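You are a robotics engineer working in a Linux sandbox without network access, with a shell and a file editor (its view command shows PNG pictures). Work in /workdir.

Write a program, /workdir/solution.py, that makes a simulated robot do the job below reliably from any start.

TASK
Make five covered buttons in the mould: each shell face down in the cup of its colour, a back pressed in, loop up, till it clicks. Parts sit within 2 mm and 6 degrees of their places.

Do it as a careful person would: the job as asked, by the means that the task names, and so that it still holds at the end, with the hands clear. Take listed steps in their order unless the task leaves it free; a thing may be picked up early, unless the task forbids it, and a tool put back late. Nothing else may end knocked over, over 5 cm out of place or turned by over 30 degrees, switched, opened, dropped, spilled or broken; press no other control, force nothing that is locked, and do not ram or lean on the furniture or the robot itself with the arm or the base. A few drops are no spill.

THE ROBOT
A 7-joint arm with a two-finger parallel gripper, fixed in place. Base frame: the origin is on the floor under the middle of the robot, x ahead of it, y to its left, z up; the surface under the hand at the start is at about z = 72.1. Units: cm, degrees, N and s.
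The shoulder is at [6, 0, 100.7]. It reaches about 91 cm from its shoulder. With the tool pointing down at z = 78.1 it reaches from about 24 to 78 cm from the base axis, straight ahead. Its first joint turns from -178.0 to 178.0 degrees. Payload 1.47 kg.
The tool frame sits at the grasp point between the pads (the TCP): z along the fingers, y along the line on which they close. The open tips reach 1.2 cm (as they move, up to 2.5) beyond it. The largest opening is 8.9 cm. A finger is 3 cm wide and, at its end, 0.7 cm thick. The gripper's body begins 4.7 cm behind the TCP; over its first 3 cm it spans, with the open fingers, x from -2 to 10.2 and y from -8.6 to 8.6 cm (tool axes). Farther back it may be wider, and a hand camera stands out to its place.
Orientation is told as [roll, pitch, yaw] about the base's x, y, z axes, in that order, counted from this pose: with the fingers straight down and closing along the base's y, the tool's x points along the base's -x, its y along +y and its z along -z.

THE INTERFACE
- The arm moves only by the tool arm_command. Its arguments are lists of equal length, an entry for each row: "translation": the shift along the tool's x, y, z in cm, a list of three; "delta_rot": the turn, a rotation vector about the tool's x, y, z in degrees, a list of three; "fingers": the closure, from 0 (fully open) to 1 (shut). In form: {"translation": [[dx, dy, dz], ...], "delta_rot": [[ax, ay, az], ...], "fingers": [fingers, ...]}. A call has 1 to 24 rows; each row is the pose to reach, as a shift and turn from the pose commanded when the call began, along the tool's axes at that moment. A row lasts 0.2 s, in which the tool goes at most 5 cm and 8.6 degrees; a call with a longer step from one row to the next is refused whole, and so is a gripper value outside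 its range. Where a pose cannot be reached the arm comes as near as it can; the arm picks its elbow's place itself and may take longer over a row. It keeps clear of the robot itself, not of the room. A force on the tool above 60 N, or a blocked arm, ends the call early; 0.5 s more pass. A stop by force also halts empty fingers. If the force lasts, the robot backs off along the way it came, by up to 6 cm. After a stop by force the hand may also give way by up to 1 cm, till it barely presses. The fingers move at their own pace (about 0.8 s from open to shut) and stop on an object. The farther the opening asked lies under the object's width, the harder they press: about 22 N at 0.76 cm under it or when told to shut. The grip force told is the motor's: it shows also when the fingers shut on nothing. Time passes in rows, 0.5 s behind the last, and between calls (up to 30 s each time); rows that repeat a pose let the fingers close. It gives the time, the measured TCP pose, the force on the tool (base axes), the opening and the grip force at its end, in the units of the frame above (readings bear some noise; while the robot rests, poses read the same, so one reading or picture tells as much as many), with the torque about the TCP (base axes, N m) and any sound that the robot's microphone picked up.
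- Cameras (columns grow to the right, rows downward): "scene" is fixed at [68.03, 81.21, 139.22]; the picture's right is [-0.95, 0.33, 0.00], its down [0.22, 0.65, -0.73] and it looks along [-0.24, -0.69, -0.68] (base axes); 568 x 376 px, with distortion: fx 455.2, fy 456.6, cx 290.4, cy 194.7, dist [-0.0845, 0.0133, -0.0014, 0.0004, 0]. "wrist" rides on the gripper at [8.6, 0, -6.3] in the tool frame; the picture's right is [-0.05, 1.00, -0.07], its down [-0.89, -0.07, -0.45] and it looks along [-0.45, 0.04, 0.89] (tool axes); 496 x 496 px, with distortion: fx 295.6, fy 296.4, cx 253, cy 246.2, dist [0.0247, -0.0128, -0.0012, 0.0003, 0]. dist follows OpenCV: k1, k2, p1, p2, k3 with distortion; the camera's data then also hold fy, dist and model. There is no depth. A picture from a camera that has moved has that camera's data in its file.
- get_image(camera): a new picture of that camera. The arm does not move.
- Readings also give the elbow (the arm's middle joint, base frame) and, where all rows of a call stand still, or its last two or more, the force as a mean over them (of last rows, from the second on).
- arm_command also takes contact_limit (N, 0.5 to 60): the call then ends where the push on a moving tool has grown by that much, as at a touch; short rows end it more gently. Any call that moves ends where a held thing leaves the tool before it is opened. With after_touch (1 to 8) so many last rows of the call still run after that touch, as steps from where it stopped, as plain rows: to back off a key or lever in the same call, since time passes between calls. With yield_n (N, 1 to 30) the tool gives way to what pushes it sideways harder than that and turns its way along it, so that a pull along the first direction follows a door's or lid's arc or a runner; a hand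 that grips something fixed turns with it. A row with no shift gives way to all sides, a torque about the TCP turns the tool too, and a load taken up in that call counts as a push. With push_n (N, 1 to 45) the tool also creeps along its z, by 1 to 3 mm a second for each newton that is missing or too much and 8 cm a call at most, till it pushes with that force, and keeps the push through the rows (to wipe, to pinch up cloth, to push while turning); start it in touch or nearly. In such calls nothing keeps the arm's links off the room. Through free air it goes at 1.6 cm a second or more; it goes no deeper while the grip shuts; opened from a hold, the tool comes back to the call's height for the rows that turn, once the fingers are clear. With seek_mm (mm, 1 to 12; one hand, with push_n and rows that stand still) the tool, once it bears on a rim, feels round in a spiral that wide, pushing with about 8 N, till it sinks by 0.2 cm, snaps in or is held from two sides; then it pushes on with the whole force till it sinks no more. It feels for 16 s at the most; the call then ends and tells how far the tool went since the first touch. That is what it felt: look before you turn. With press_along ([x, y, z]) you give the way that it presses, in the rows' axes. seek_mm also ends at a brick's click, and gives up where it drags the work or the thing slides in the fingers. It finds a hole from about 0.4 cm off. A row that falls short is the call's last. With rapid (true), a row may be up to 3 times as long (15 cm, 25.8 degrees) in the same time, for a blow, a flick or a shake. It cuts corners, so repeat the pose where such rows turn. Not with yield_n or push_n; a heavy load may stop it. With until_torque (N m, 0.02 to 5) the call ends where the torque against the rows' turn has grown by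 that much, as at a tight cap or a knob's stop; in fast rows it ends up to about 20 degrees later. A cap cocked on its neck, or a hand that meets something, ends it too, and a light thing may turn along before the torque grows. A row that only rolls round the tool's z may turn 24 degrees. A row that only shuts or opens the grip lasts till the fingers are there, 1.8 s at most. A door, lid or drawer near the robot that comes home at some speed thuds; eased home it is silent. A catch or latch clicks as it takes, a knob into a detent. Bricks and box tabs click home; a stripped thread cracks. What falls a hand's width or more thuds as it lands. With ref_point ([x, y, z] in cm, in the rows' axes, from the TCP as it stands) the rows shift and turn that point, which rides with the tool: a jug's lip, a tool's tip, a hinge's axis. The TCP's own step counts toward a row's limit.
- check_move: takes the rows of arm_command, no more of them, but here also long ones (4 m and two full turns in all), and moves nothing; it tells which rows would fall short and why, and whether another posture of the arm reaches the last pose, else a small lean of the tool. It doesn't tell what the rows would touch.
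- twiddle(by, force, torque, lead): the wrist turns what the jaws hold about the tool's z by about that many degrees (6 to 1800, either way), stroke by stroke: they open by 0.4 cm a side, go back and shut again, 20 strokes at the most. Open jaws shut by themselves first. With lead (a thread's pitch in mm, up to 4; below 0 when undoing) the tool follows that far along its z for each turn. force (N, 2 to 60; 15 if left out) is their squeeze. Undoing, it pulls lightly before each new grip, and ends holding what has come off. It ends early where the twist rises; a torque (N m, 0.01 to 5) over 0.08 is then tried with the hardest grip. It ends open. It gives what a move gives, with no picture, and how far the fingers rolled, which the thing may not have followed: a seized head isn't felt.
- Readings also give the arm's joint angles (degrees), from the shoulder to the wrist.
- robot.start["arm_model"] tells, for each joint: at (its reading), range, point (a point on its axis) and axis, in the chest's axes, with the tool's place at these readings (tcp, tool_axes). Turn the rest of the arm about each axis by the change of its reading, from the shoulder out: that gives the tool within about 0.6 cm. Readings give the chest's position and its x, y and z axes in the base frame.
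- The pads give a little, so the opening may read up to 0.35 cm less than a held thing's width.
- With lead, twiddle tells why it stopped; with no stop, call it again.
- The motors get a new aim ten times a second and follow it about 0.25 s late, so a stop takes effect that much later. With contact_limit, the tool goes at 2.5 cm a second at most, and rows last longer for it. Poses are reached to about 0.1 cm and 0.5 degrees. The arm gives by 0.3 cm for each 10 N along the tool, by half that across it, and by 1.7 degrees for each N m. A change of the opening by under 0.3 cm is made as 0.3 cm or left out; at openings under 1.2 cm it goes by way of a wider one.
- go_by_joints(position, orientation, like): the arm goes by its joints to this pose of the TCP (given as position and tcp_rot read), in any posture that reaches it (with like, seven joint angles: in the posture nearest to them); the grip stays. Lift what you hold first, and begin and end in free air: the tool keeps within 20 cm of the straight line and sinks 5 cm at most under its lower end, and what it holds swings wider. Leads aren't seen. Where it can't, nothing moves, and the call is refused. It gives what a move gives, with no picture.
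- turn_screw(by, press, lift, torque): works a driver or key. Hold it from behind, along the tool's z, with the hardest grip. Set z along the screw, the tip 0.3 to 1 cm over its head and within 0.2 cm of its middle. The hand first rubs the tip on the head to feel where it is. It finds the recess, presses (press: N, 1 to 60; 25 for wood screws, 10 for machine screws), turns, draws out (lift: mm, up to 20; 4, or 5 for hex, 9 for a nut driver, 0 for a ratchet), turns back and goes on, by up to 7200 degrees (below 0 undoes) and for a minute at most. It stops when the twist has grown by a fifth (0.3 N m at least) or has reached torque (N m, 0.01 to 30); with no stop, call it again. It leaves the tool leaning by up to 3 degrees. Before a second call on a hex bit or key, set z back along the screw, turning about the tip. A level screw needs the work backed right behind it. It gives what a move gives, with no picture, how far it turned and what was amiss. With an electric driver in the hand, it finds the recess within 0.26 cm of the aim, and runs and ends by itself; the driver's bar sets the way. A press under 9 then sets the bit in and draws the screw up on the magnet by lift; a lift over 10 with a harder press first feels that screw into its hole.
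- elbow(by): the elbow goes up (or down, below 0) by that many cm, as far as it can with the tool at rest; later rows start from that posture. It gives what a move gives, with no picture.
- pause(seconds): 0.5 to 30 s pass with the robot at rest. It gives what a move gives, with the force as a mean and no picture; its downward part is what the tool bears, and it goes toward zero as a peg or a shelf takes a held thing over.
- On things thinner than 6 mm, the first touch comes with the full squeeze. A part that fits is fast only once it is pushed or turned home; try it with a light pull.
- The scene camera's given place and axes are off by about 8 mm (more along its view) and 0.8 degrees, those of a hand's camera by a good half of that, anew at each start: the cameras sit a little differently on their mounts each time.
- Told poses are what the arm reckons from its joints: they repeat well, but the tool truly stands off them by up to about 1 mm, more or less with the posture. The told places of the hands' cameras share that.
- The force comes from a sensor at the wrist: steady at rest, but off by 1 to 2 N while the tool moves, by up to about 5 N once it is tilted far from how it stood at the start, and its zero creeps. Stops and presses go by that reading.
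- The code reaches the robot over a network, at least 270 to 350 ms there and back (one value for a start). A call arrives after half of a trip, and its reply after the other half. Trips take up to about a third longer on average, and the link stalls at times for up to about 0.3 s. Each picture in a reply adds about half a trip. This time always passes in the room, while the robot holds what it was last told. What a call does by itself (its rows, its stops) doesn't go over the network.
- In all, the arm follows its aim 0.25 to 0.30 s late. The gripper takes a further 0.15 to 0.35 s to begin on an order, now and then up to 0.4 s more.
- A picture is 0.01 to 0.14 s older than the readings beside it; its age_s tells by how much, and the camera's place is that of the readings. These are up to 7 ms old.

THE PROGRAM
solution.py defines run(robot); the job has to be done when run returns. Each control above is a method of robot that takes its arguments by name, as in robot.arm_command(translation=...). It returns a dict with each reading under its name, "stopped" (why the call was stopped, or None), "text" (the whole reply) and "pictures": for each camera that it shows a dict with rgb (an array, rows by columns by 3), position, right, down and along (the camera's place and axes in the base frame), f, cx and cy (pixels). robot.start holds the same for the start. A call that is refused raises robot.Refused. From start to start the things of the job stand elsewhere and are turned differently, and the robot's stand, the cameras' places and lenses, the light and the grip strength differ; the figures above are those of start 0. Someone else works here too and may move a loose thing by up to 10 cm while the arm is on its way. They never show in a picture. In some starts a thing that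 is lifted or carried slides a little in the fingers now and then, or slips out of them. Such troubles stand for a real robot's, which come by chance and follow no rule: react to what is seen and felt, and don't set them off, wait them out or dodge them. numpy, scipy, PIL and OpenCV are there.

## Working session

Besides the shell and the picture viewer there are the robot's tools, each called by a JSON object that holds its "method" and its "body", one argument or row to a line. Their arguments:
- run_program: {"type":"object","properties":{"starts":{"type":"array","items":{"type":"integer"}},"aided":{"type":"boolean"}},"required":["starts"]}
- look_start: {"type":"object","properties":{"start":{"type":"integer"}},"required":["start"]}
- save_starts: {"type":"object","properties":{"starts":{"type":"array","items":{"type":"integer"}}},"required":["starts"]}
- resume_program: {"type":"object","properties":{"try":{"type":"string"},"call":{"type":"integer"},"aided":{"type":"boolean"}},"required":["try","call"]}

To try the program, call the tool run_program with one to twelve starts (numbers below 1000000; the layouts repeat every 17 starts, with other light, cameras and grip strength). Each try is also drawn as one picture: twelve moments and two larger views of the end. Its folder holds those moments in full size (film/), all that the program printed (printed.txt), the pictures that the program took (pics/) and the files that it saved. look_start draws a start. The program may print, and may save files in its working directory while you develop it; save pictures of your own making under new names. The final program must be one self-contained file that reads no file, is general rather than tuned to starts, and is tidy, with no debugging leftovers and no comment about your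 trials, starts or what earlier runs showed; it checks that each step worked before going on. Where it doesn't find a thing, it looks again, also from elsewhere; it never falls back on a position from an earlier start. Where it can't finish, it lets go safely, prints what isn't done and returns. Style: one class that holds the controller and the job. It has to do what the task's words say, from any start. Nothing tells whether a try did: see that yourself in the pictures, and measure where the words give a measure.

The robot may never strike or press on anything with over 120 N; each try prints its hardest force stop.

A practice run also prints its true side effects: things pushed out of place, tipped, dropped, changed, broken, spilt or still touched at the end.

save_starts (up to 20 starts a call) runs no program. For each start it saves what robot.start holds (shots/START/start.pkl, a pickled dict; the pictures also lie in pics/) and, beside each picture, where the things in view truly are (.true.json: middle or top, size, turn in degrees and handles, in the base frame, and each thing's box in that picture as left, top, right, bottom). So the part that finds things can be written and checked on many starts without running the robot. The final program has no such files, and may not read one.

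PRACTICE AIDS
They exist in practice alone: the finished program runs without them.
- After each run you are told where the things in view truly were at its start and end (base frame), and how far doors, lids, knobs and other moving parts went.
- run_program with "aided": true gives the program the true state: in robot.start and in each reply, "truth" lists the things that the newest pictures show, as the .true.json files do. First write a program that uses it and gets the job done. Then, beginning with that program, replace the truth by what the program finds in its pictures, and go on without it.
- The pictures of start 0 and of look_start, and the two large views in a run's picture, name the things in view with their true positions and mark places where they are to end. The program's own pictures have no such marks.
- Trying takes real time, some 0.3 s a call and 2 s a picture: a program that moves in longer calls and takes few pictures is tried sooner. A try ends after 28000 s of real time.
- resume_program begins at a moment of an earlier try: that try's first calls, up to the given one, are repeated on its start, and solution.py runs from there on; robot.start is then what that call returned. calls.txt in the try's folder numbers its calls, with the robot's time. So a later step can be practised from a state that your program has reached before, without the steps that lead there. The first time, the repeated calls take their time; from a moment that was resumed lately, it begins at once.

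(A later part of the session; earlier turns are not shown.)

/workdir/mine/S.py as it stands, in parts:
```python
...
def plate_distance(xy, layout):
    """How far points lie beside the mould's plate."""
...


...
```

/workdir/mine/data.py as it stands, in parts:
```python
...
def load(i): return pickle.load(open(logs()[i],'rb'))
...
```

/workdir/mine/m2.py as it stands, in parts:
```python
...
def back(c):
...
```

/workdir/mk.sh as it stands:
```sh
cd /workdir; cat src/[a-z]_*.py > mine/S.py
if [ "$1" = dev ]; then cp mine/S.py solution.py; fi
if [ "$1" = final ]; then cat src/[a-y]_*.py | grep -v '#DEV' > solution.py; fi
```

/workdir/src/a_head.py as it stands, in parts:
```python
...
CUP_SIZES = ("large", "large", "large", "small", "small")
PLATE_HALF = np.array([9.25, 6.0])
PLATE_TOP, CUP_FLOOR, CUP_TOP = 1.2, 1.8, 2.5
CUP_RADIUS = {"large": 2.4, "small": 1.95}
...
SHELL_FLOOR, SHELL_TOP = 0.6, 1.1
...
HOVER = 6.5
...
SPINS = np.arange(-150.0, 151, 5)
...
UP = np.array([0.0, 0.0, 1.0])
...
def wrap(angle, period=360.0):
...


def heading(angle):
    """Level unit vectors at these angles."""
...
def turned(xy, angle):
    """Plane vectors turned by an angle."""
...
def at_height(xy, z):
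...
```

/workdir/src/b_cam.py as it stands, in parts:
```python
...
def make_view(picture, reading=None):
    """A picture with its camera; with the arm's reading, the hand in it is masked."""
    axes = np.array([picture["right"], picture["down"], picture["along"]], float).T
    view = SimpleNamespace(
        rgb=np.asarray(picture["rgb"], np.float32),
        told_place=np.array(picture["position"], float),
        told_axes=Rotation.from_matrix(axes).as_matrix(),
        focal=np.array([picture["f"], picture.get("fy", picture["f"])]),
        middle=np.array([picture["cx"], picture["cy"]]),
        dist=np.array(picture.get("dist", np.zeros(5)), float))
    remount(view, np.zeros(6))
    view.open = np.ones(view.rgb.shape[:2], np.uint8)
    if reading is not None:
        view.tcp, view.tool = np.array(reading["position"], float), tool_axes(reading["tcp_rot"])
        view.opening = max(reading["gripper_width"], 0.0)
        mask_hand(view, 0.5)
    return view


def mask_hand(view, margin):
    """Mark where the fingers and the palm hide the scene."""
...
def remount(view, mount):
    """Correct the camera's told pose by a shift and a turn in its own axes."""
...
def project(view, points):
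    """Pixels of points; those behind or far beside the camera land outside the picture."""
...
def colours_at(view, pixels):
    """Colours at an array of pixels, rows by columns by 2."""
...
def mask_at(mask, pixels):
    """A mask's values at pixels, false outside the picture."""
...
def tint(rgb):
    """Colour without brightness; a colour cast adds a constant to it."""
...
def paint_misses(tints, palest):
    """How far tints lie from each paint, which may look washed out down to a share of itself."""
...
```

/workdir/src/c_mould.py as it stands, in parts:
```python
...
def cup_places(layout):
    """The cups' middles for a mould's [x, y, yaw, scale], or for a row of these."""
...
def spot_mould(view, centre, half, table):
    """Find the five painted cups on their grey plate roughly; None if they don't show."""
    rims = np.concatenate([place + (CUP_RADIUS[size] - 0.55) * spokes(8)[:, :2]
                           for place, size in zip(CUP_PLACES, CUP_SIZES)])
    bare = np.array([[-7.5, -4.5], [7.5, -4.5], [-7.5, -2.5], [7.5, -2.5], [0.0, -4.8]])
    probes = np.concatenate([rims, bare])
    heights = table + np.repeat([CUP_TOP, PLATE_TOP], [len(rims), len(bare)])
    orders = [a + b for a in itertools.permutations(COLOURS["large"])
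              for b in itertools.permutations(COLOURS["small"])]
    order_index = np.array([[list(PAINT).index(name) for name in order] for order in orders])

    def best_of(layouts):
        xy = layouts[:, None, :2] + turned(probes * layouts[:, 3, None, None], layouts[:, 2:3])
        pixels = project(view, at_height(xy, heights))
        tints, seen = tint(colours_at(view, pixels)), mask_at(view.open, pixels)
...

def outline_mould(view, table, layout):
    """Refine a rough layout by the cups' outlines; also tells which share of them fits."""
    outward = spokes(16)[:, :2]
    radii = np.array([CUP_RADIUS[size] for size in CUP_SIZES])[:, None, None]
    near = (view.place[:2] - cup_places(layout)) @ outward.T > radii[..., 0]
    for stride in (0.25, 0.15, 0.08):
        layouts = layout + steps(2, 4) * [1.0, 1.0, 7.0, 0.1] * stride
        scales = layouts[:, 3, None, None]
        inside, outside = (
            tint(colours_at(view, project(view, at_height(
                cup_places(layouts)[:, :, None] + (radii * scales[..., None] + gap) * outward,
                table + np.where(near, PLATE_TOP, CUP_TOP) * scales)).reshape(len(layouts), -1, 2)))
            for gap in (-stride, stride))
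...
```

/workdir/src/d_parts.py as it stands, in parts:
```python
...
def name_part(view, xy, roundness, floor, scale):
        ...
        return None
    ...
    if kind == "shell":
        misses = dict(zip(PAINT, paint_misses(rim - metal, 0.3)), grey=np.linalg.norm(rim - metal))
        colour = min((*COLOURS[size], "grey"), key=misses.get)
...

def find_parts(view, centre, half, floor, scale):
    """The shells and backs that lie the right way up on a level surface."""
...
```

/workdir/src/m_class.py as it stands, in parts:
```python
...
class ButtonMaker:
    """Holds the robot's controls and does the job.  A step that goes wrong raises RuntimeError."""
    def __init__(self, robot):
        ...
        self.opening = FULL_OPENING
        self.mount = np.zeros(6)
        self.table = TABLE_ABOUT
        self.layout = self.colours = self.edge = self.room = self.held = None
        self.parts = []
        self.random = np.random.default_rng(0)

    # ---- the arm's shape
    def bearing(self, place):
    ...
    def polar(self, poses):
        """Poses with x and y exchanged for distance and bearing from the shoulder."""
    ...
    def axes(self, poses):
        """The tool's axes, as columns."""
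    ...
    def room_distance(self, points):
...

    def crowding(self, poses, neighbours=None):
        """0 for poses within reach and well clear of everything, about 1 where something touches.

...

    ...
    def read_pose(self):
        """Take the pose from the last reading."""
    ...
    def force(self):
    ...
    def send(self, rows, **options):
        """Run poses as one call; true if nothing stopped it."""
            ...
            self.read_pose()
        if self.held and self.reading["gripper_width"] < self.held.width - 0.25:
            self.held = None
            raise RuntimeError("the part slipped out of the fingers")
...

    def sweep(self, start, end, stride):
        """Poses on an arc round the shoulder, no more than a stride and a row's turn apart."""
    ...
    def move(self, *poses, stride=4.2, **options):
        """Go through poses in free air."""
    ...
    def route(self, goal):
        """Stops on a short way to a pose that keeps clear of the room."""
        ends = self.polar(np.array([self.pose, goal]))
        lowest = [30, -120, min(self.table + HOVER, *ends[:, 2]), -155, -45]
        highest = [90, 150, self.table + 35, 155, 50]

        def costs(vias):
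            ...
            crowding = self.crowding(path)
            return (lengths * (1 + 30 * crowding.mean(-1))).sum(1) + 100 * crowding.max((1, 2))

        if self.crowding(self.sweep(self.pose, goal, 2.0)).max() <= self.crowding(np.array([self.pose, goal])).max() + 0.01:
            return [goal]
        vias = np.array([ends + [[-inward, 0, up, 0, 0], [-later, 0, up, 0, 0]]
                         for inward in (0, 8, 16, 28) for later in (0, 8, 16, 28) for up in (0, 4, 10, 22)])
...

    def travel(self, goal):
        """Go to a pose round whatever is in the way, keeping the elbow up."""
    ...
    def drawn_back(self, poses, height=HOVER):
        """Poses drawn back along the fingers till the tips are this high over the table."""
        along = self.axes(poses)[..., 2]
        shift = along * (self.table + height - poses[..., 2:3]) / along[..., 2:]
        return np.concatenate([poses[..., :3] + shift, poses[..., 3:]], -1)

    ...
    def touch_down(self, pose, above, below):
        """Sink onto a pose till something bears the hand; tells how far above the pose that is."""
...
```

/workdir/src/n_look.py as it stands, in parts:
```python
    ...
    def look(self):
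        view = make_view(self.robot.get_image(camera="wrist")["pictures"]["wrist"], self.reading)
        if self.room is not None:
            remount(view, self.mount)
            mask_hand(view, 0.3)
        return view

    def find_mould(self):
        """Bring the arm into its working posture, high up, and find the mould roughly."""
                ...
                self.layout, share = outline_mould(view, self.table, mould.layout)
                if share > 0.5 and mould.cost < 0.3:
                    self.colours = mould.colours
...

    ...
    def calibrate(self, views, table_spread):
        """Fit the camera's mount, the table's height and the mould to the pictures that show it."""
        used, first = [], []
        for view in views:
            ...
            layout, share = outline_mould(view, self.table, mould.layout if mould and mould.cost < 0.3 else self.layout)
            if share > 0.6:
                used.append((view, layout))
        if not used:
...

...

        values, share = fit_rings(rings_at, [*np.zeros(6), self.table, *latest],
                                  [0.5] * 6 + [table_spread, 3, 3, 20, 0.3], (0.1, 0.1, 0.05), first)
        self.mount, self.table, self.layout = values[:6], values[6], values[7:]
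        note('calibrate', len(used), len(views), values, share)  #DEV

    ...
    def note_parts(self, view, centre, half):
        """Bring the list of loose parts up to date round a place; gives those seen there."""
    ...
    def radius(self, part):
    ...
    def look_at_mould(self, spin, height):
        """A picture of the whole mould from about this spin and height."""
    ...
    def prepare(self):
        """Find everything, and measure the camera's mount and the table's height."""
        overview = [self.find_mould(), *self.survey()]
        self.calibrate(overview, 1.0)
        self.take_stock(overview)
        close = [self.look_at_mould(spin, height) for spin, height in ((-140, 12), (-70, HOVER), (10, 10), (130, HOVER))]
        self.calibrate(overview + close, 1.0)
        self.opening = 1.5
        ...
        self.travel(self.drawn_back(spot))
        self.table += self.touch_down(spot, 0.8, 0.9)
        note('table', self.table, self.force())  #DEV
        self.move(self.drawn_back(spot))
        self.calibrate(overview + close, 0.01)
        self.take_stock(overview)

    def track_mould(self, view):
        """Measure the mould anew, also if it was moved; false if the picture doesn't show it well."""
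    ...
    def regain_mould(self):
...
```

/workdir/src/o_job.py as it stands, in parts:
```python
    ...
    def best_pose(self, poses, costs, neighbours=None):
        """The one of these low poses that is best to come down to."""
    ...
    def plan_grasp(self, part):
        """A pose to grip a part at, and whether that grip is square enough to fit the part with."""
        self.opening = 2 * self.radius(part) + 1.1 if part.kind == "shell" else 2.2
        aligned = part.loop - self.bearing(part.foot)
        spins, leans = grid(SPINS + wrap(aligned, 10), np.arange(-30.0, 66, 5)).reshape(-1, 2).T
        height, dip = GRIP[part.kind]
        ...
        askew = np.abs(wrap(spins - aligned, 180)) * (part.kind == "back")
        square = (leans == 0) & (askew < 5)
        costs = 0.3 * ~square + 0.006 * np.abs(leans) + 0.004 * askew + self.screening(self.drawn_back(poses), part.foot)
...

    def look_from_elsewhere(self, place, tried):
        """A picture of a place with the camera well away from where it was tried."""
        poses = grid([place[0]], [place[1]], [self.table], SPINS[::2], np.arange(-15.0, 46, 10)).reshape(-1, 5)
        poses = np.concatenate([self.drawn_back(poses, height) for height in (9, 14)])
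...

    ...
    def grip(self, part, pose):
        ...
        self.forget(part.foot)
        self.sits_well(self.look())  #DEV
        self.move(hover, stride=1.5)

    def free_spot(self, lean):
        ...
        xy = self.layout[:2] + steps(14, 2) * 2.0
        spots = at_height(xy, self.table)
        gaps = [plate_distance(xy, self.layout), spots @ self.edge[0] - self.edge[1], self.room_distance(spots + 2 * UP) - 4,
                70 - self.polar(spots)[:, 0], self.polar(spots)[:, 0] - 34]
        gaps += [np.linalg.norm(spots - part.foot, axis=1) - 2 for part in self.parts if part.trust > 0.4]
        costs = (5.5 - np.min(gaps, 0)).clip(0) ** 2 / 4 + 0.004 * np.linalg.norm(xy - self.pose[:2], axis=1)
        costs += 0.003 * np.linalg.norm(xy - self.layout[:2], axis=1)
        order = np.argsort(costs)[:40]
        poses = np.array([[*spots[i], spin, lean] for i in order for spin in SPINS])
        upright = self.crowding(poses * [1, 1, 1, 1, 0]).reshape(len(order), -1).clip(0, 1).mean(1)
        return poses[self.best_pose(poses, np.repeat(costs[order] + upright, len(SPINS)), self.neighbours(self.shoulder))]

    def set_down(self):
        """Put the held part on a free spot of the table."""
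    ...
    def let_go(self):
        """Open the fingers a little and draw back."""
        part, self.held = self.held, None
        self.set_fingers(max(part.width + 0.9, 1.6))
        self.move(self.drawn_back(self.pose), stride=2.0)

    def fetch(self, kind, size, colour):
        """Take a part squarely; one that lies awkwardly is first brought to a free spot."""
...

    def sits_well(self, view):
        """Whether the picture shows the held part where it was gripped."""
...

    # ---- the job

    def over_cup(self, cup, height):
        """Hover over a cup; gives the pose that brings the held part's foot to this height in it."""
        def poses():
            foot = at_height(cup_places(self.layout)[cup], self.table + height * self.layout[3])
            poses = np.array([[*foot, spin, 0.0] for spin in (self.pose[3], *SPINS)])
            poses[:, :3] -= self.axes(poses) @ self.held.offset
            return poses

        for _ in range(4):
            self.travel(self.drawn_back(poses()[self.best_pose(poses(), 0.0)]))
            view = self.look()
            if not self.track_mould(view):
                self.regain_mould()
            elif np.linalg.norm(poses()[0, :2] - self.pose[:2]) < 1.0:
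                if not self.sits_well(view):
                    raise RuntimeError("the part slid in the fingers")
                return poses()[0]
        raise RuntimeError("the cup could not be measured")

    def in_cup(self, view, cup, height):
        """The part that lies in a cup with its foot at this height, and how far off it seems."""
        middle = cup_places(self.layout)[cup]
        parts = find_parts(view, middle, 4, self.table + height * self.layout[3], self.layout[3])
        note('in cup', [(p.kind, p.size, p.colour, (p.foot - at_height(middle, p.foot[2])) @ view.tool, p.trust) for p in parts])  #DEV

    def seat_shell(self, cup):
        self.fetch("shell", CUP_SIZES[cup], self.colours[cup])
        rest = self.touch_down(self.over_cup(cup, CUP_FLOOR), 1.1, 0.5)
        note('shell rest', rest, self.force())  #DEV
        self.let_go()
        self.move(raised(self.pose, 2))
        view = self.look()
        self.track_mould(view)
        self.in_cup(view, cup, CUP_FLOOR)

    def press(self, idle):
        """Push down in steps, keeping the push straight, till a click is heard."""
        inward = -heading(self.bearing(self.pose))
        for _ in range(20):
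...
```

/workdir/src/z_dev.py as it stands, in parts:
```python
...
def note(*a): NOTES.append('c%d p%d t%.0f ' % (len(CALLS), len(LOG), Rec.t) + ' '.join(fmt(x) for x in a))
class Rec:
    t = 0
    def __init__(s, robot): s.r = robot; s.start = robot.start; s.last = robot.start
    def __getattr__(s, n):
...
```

```bash
cd /workdir && python3 - <<'EOF'
def sub(f,*pairs):
    s=open('src/'+f).read()
    for a,b in zip(pairs[::2],pairs[1::2]):
        assert s.count(a)==1,(f,a,s.count(a))
        s=s.replace(a,b)
    open('src/'+f,'w').write(s)
open('mine/ed.py','w').write('''def sub(f,*pairs):
    s=open('/workdir/src/'+f).read()
    for a,b in zip(pairs[::2],pairs[1::2]):
        assert s.count(a)==1,(f,a,s.count(a))
        s=s.replace(a,b)
    open('/workdir/src/'+f,'w').write(s)
def cut(f,a,b,new):
    s=open('/workdir/src/'+f).read()
    i=s.index(a); j=s.index(b,i) if b else len(s)
    open('/workdir/src/'+f,'w').write(s[:i]+new+s[j:])
''')
import sys; sys.path.insert(0,'mine')
from ed import *
sub('b_cam.py','''        dist=np.array(picture.get("dist", np.zeros(5)), float))
''','''        dist=np.array(picture.get("dist", np.zeros(5)), float),
        cast=np.zeros(3))
''')
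sub('a_head.py','''PLATE_TOP, CUP''','''PLATE_BARE = np.array([[-7.5, -4.5], [7.5, -4.5], [-7.5, -2.5], [7.5, -2.5], [0.0, -4.8]])
PLATE_TOP, CUP''')
sub('c_mould.py','''    bare = np.array([[-7.5, -4.5], [7.5, -4.5], [-7.5, -2.5], [7.5, -2.5], [0.0, -4.8]])
    probes = np.concatenate([rims, bare])
''','''    probes = np.concatenate([rims, PLATE_BARE])
''','len(bare)','len(PLATE_BARE)','''def outline_mould''','''def colour_cast(views, table, layout):
    """The tint that the camera gives the grey plate."""
    points = at_height(layout[:2] + turned(PLATE_BARE * layout[3], layout[2]), table + PLATE_TOP)[None]
    colours = np.concatenate([colours_at(view, project(view, points))[mask_at(view.open, project(view, points))]
                              for view in views])
    return np.median(tint(colours[colours.max(1) <= np.median(colours.max(1))]), axis=0)


def outline_mould''')
sub('d_parts.py','''paint_misses(rim - metal, 0.3)), grey=np.linalg.norm(rim - metal))''','''paint_misses(rim - view.cast, 0.3)), grey=np.linalg.norm(rim - view.cast))''')
sub('m_class.py','''        self.mount = np.zeros(6)
''','''        self.mount, self.cast = np.zeros(6), np.zeros(3)
''','''        self.parts = []
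''','''        self.parts = []
        self.seated, self.clicked = set(), set()
''','self.room = self.held = None','self.room = self.held = self.lost = None','''            self.held = None
            raise''','''            self.lost, self.held = self.held, None
            raise''','''            return (lengths * (1 + 30 * crowding.mean(-1))).sum(1) + 100 * crowding.max((1, 2))

        if self.crowding(self.sweep(self.pose, goal, 2.0)).max() <= self.crowding(np.array([self.pose, goal])).max() + 0.01:
            return [goal]
''','''            rough = (1 - self.open_ground(path[..., :2]) / 3).clip(0) if self.held else 0.0
            return (lengths * (1 + 30 * crowding + 8 * rough).mean(-1)).sum(1) + 100 * crowding.max((1, 2))

        direct = self.crowding(np.array([self.pose, *self.sweep(self.pose, goal, 2.0)]))
        if direct.max() <= max(direct[0], direct[-1]) + 0.01 and (not self.held or len(direct) < 4):
            return [goal]
''','''"""Stops on a short way to a pose that keeps clear of the room."""''','''"""Stops on a short way to a pose, clear of the room; a held part goes round the mould, not across it."""''','''    def crowding(self''','''    def open_ground(self, xy):
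        """How far points on the table lie from its edge and from everything on it."""
        spots = at_height(xy, self.table)
        gaps = [plate_distance(xy, self.layout), spots @ self.edge[0] - self.edge[1], self.room_distance(spots + 2 * UP)]
        gaps += [np.linalg.norm(spots - part.foot, axis=-1) - 2 for part in self.parts if part.trust > 0.4]
        return np.min(gaps, 0)

    def crowding(self''','highest = [90, 150, self.table + 35, 155, 50]','highest = [90, 150, self.table + 35, 155, 60]','''        shift = along * (self.table + height - poses[..., 2:3]) / along[..., 2:]
''','''        slant = along[..., :2] / np.maximum(-along[..., 2:], np.linalg.norm(along[..., :2], axis=-1, keepdims=True))
        shift = at_height(-slant, 1.0) * (self.table + height - poses[..., 2:3])
''','''"""Poses drawn back along the fingers till the tips are this high over the table."""''','''"""Poses drawn back along the fingers, or more steeply, till the tips are this high over the table."""''')
sub('n_look.py','''        if self.room is not None:
            remount(view, self.mount)
            mask_hand(view, 0.3)
        return view
''','''        remount(view, self.mount)
        mask_hand(view, 0.3 if self.mount.any() else 0.6)
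        view.cast = self.cast
        return view
''','share > 0.5 and mould.cost','share > 0.4 and mould.cost','used, first = [], []','used = []','''            if share > 0.6:
                used''','''            if share > 0.5:
                used''','''                                  [0.5] * 6 + [table_spread, 3, 3, 20, 0.3], (0.1, 0.1, 0.05), first)
        self.mount, self.table, self.layout = values[:6], values[6], values[7:]
''','''                                  [0.4, 0.4, 0.7, 0.5, 0.5, 0.5, table_spread, 3, 3, 20, 0.3], (0.1, 0.1, 0.05), first)
        self.mount, self.table, self.layout = values[:6], values[6], values[7:]
        self.cast = colour_cast([view for view, _ in used], self.table, self.layout)
        for view in views:
            remount(view, self.mount)
            mask_hand(view, 0.4)
            view.cast = self.cast
''','self.calibrate(overview, 1.0)','self.calibrate(overview, 0.3)','self.calibrate(overview + close, 1.0)','self.calibrate(overview + close, 0.7)','self.touch_down(spot, 0.8, 0.9)','self.touch_down(spot, 1.2, 1.5)','overview + close, 0.01','overview + close, 0.001')
sub('o_job.py','np.arange(-30.0, 66, 5)','np.arange(-30.0, 61, 5)','wrap(aligned, 10)','wrap(aligned, 5)','askew < 5','askew < 1','SPINS[::2]','SPINS[::4]','''        self.sits_well(self.look())  #DEV
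''','','2 * self.radius(part) + 1.1','2 * self.radius(part) + 1.2','''        spots = at_height(xy, self.table)
        gaps = [plate_distance(xy, self.layout), spots @ self.edge[0] - self.edge[1], self.room_distance(spots + 2 * UP) - 4,
                70 - self.polar(spots)[:, 0], self.polar(spots)[:, 0] - 34]
        gaps += [np.linalg.norm(spots - part.foot, axis=1) - 2 for part in self.parts if part.trust > 0.4]
''','''        spots = at_height(xy, self.table)
        reach = self.polar(spots)[:, 0]
        gaps = [self.open_ground(xy), self.room_distance(spots + 2 * UP) - 4, 72 - reach, reach - 34 - 0.25 * abs(lean)]
''','''for spin in SPINS])
        upright''','''for spin in SPINS[::2]])
        upright''','np.repeat(costs[order] + upright, len(SPINS))','np.repeat(costs[order] + upright, len(SPINS[::2]))')
cut('o_job.py','    def sits_well',None,'''    # ---- the job

    def in_cup(self, view, cup, kind):
        """Whether the picture shows this cup's shell, or a back in that, lying flat in its middle."""
        floor = self.table + self.layout[3] * SEAT[kind]
        middle = cup_places(self.layout)[cup]
        parts = find_parts(view, middle, 4, floor, self.layout[3])
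        note('in cup', kind, [(p.kind, p.size, p.colour, (p.foot - at_height(middle, p.foot[2])) @ view.tool, p.trust) for p in parts])  #DEV
        return any((part.kind, part.size) == (kind, CUP_SIZES[cup]) and part.trust > 0.4
                   and np.linalg.norm(part.foot[:2] - middle) < 0.25 for part in parts)

    def check_cup(self, cup, kind):
        """Whether a part of this kind is home in a cup, seen from here or else from other sides."""
        tried = []
        for again in range(3):
            place = at_height(cup_places(self.layout)[cup], self.table + CUP_TOP)
            tried.append(self.look_from_elsewhere(place, tried) if again else self.look())
            if self.in_cup(tried[-1] if self.track_mould(tried[-1]) else self.regain_mould(), cup, kind):
                return True
        return False

    def lower_into(self, cup):
        """Bring the held part over a cup, measure the cup from there and lower the part till it rests."""
        def poses():
            foot = at_height(cup_places(self.layout)[cup], self.table + SEAT[self.held.kind] * self.layout[3])
            poses = np.array([[*foot, spin, 0.0] for spin in (self.pose[3], *SPINS)])
            poses[:, :3] -= self.axes(poses) @ self.held.offset
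            return poses

        for _ in range(4):
            self.travel(self.drawn_back(poses()[self.best_pose(poses(), 0.0)]))
            if not self.track_mould(self.look()):
                self.regain_mould()
            elif np.linalg.norm(poses()[0, :2] - self.pose[:2]) < 1.0:
                rest = self.touch_down(poses()[0], 1.1, 0.4)
                note(self.held.kind, 'rest', rest)  #DEV
                if rest > 0.42:
                    raise RuntimeError("the part came to rest too high")
                return
        raise RuntimeError("the cup could not be measured")

    def seat_shell(self, cup):
        self.fetch("shell", CUP_SIZES[cup], self.colours[cup])
        self.lower_into(cup)
        self.lost = self.let_go()
        if not self.check_cup(cup, "shell"):
            raise RuntimeError("the shell is not in its cup")
        self.lost = None
        self.seated.add(cup)

    def press(self):
        """Push down in steps, keeping the push straight, till a click is heard; then ease off."""
        start, idle = self.pose, self.force()
        inward = -heading(self.bearing(start))
        for _ in range(20):
            push = self.force() - idle
            clicked = any(sound in self.reading["text"] for sound in ("snap", "click"))
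            note('press', push, self.reading['position'], self.reading['gripper_width'])  #DEV
            if clicked or push[2] > 48:
                break
            step = 0.35 * (0.5 * inward - UP) + (0.015 * push * [1, 1, 0]).clip(-0.15, 0.15)
            self.send([self.pose + [*step, 0, 0]] * 3)
        self.send(self.sweep(self.pose, start, 0.5))
        if not clicked:
            raise RuntimeError("the back did not click")

    def fit_back(self, cup):
        self.fetch("back", CUP_SIZES[cup], None)
        self.lower_into(cup)
        self.press()
        self.clicked.add(cup)
        self.let_go()
        if not self.check_cup(cup, "back"):
            print(f"The {self.colours[cup]} button clicked, but it doesn't look right.")

    def find_lost(self):
        """Look for a part that slipped."""
        part, self.lost = self.lost, None
        place = at_height(self.pose[:2], self.table)
        place += np.clip(part.foot - place, -3, 3)
        tried = []
        for _ in range(3):
            known = [old.foot for old in self.parts if old.trust > 0.5]
            tried.append(self.look_from_elsewhere(place, tried))
            for new in self.note_parts(tried[-1], place, 14):
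                if (new.kind, new.size, new.colour) == (part.kind, part.size, part.colour) and new.trust > 0.6 and all(
                        np.linalg.norm(new.foot - foot) > 2 for foot in known):
                    note('found lost', new.foot, part.foot)  #DEV
                    return
        note('LOST')  #DEV

    def recover(self):
        """Come up from a step that went wrong, and put down what the hand still holds."""
        self.read_pose()
        self.move(self.drawn_back(self.pose, max(HOVER, self.pose[2] - self.table)))
        if self.held:
            self.set_down()
        if self.lost:
            self.find_lost()

    def make_buttons(self):
        """Seat the shells, then fit the backs; a step that fails is tried again."""
        failures = np.zeros(len(CUP_SIZES), int)
        troubled = False
        while waiting := [cup for cup in range(len(CUP_SIZES)) if cup not in self.clicked and failures[cup] < 10]:
            cup = min(waiting, key=lambda cup: (failures[cup] // 4, cup in self.seated))
            try:
                if troubled:
                    self.recover()
                troubled = False
                note('STEP', cup, cup in self.seated)  #DEV
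                (self.fit_back if cup in self.seated else self.seat_shell)(cup)
            except (RuntimeError, self.robot.Refused) as trouble:
                print(f"The {self.colours[cup]} button: {trouble}")
                note('TROUBLE', str(trouble), self.reading['text'])  #DEV
                failures[cup] += 1
                troubled = True

    def work(self):
        self.prepare()
        self.make_buttons()
        self.recover()
        self.look_at_mould(self.pose[3], 14)


def run(robot):
    ButtonMaker(robot).work()
''')
sub('o_job.py','''        self.move(self.drawn_back(self.pose), stride=2.0)
''','''        self.move(self.drawn_back(self.pose, HOVER + 2), stride=2.0)
        return part
''','"""Open the fingers a little and draw back."""','"""Open the fingers a little and draw back; gives the part that they held."""')
sub('a_head.py','PAINT = ','SEAT = {"shell": CUP_FLOOR, "back": CUP_FLOOR + SHELL_FLOOR}  # where a part\'s foot is to rest\nPAINT = ')
sub('z_dev.py','s.last = robot.start','s.last = robot.start; s.Refused = robot.Refused')
EOF
sh mk.sh dev; python3 -c "import solution"; python3 - <<'EOF'
import pickle
d=pickle.load(open('/workdir/runs/010_start22/log.pkl','rb'))
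for c in (92,105,188,205): print(d['calls'][c][2]['text'][-300:], d['calls'][c][2]['stopped'], [k for k in d['calls'][c][2]],len(d['calls'][c][1]['fingers']),d['calls'][c-1][2].get('time_s'),d['calls'][c][2].get('time_s'))
EOF
```

```text
24.4, 1.6, 40.1, 115.1]
elbow: [13.51, 10.31, 127.6]
joints allow a turn about the tool's z of: [90.0, -330.0]
chest position: [-0.0, 0.0, 100.7]
chest axes: [[1.0, 0.0, 0.0], [0.0, 1.0, 0.0], [0.0, 0.0, 1.0]]
stopped in row 4: the held thing left the tool; the commanded pose is now the measured one stopped in row 4: the held thing left the tool; the commanded pose is now the measured one ['stopped', 'text', 'time_s', 'position', 'tcp_rot', 'wrist_force', 'moment', 'gripper_width', 'grasp_force', 'joint angles', 'elbow', "joints allow a turn about the tool's z of", 'chest position', 'chest axes', 'stopped in row 4', 'truth'] 4 None 176.2
 -3.2, 42.0, 3.3]
elbow: [17.4, 7.5, 127.21]
joints allow a turn about the tool's z of: [180.0, -210.0]
chest position: [-0.0, 0.0, 100.7]
chest axes: [[1.0, -0.0001, 0.0], [0.0001, 1.0, 0.0], [0.0, 0.0, 1.0]]
stopped in row 4: the held thing left the tool; the commanded pose is now the measured one stopped in row 4: the held thing left the tool; the commanded pose is now the measured one ['stopped', 'text', 'time_s', 'position', 'tcp_rot', 'wrist_force', 'moment', 'gripper_width', 'grasp_force', 'joint angles', 'elbow', "joints allow a turn about the tool's z of", 'chest position', 'chest axes', 'stopped in row 4', 'truth'] 10 195.0 196.8
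122.9, 8.8, 41.2, -2.2]
elbow: [18.82, 4.11, 127.3]
joints allow a turn about the tool's z of: [210.0, -180.0]
chest position: [-0.0, 0.0, 100.7]
chest axes: [[1.0, 0.0, 0.0], [0.0, 1.0, 0.0], [0.0, 0.0, 1.0]]
stopped in row 4: the held thing left the tool; the commanded pose is now the measured one stopped in row 4: the held thing left the tool; the commanded pose is now the measured one ['stopped', 'text', 'time_s', 'position', 'tcp_rot', 'wrist_force', 'moment', 'gripper_width', 'grasp_force', 'joint angles', 'elbow', "joints allow a turn about the tool's z of", 'chest position', 'chest axes', 'stopped in row 4', 'truth'] 4 None 333.4
th: 0.48
grasp_force: 26.5
joint angles: [37.5, 33.4, -10.4, 103.2, 7.9, 43.4, 4.9]
elbow: [22.79, 11.68, 122.29]
joints allow a turn about the tool's z of: [200.0, -220.0]
chest position: [-0.01, -0.01, 100.7]
chest axes: [[1.0, 0.0, 0.0002], [0.0, 1.0, 0.0001], [-0.0002, -0.0001, 1.0]]
heard: snap None ['stopped', 'text', 'time_s', 'position', 'tcp_rot', 'wrist_force', 'mean force', 'moment', 'gripper_width', 'grasp_force', 'joint angles', 'elbow', "joints allow a turn about the tool's z of", 'chest position', 'chest axes', 'heard', 'truth'] 3 358.8 360.4
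```

```bash
cd /workdir && python3 - <<'EOF'
import sys; sys.path.insert(0,'mine')
from ed import *
sub('o_job.py','sound in self.reading["text"]','sound in str(self.reading.get("heard"))')
sub('m_class.py','''        if self.held and self.reading["gripper_width"] < self.held.width - 0.25:
''','''        if self.held and (self.reading["gripper_width"] < self.held.width - 0.25 or "left the tool" in self.reading["text"]):
''')
EOF
sh mk.sh dev
```

```text
(no output)
```

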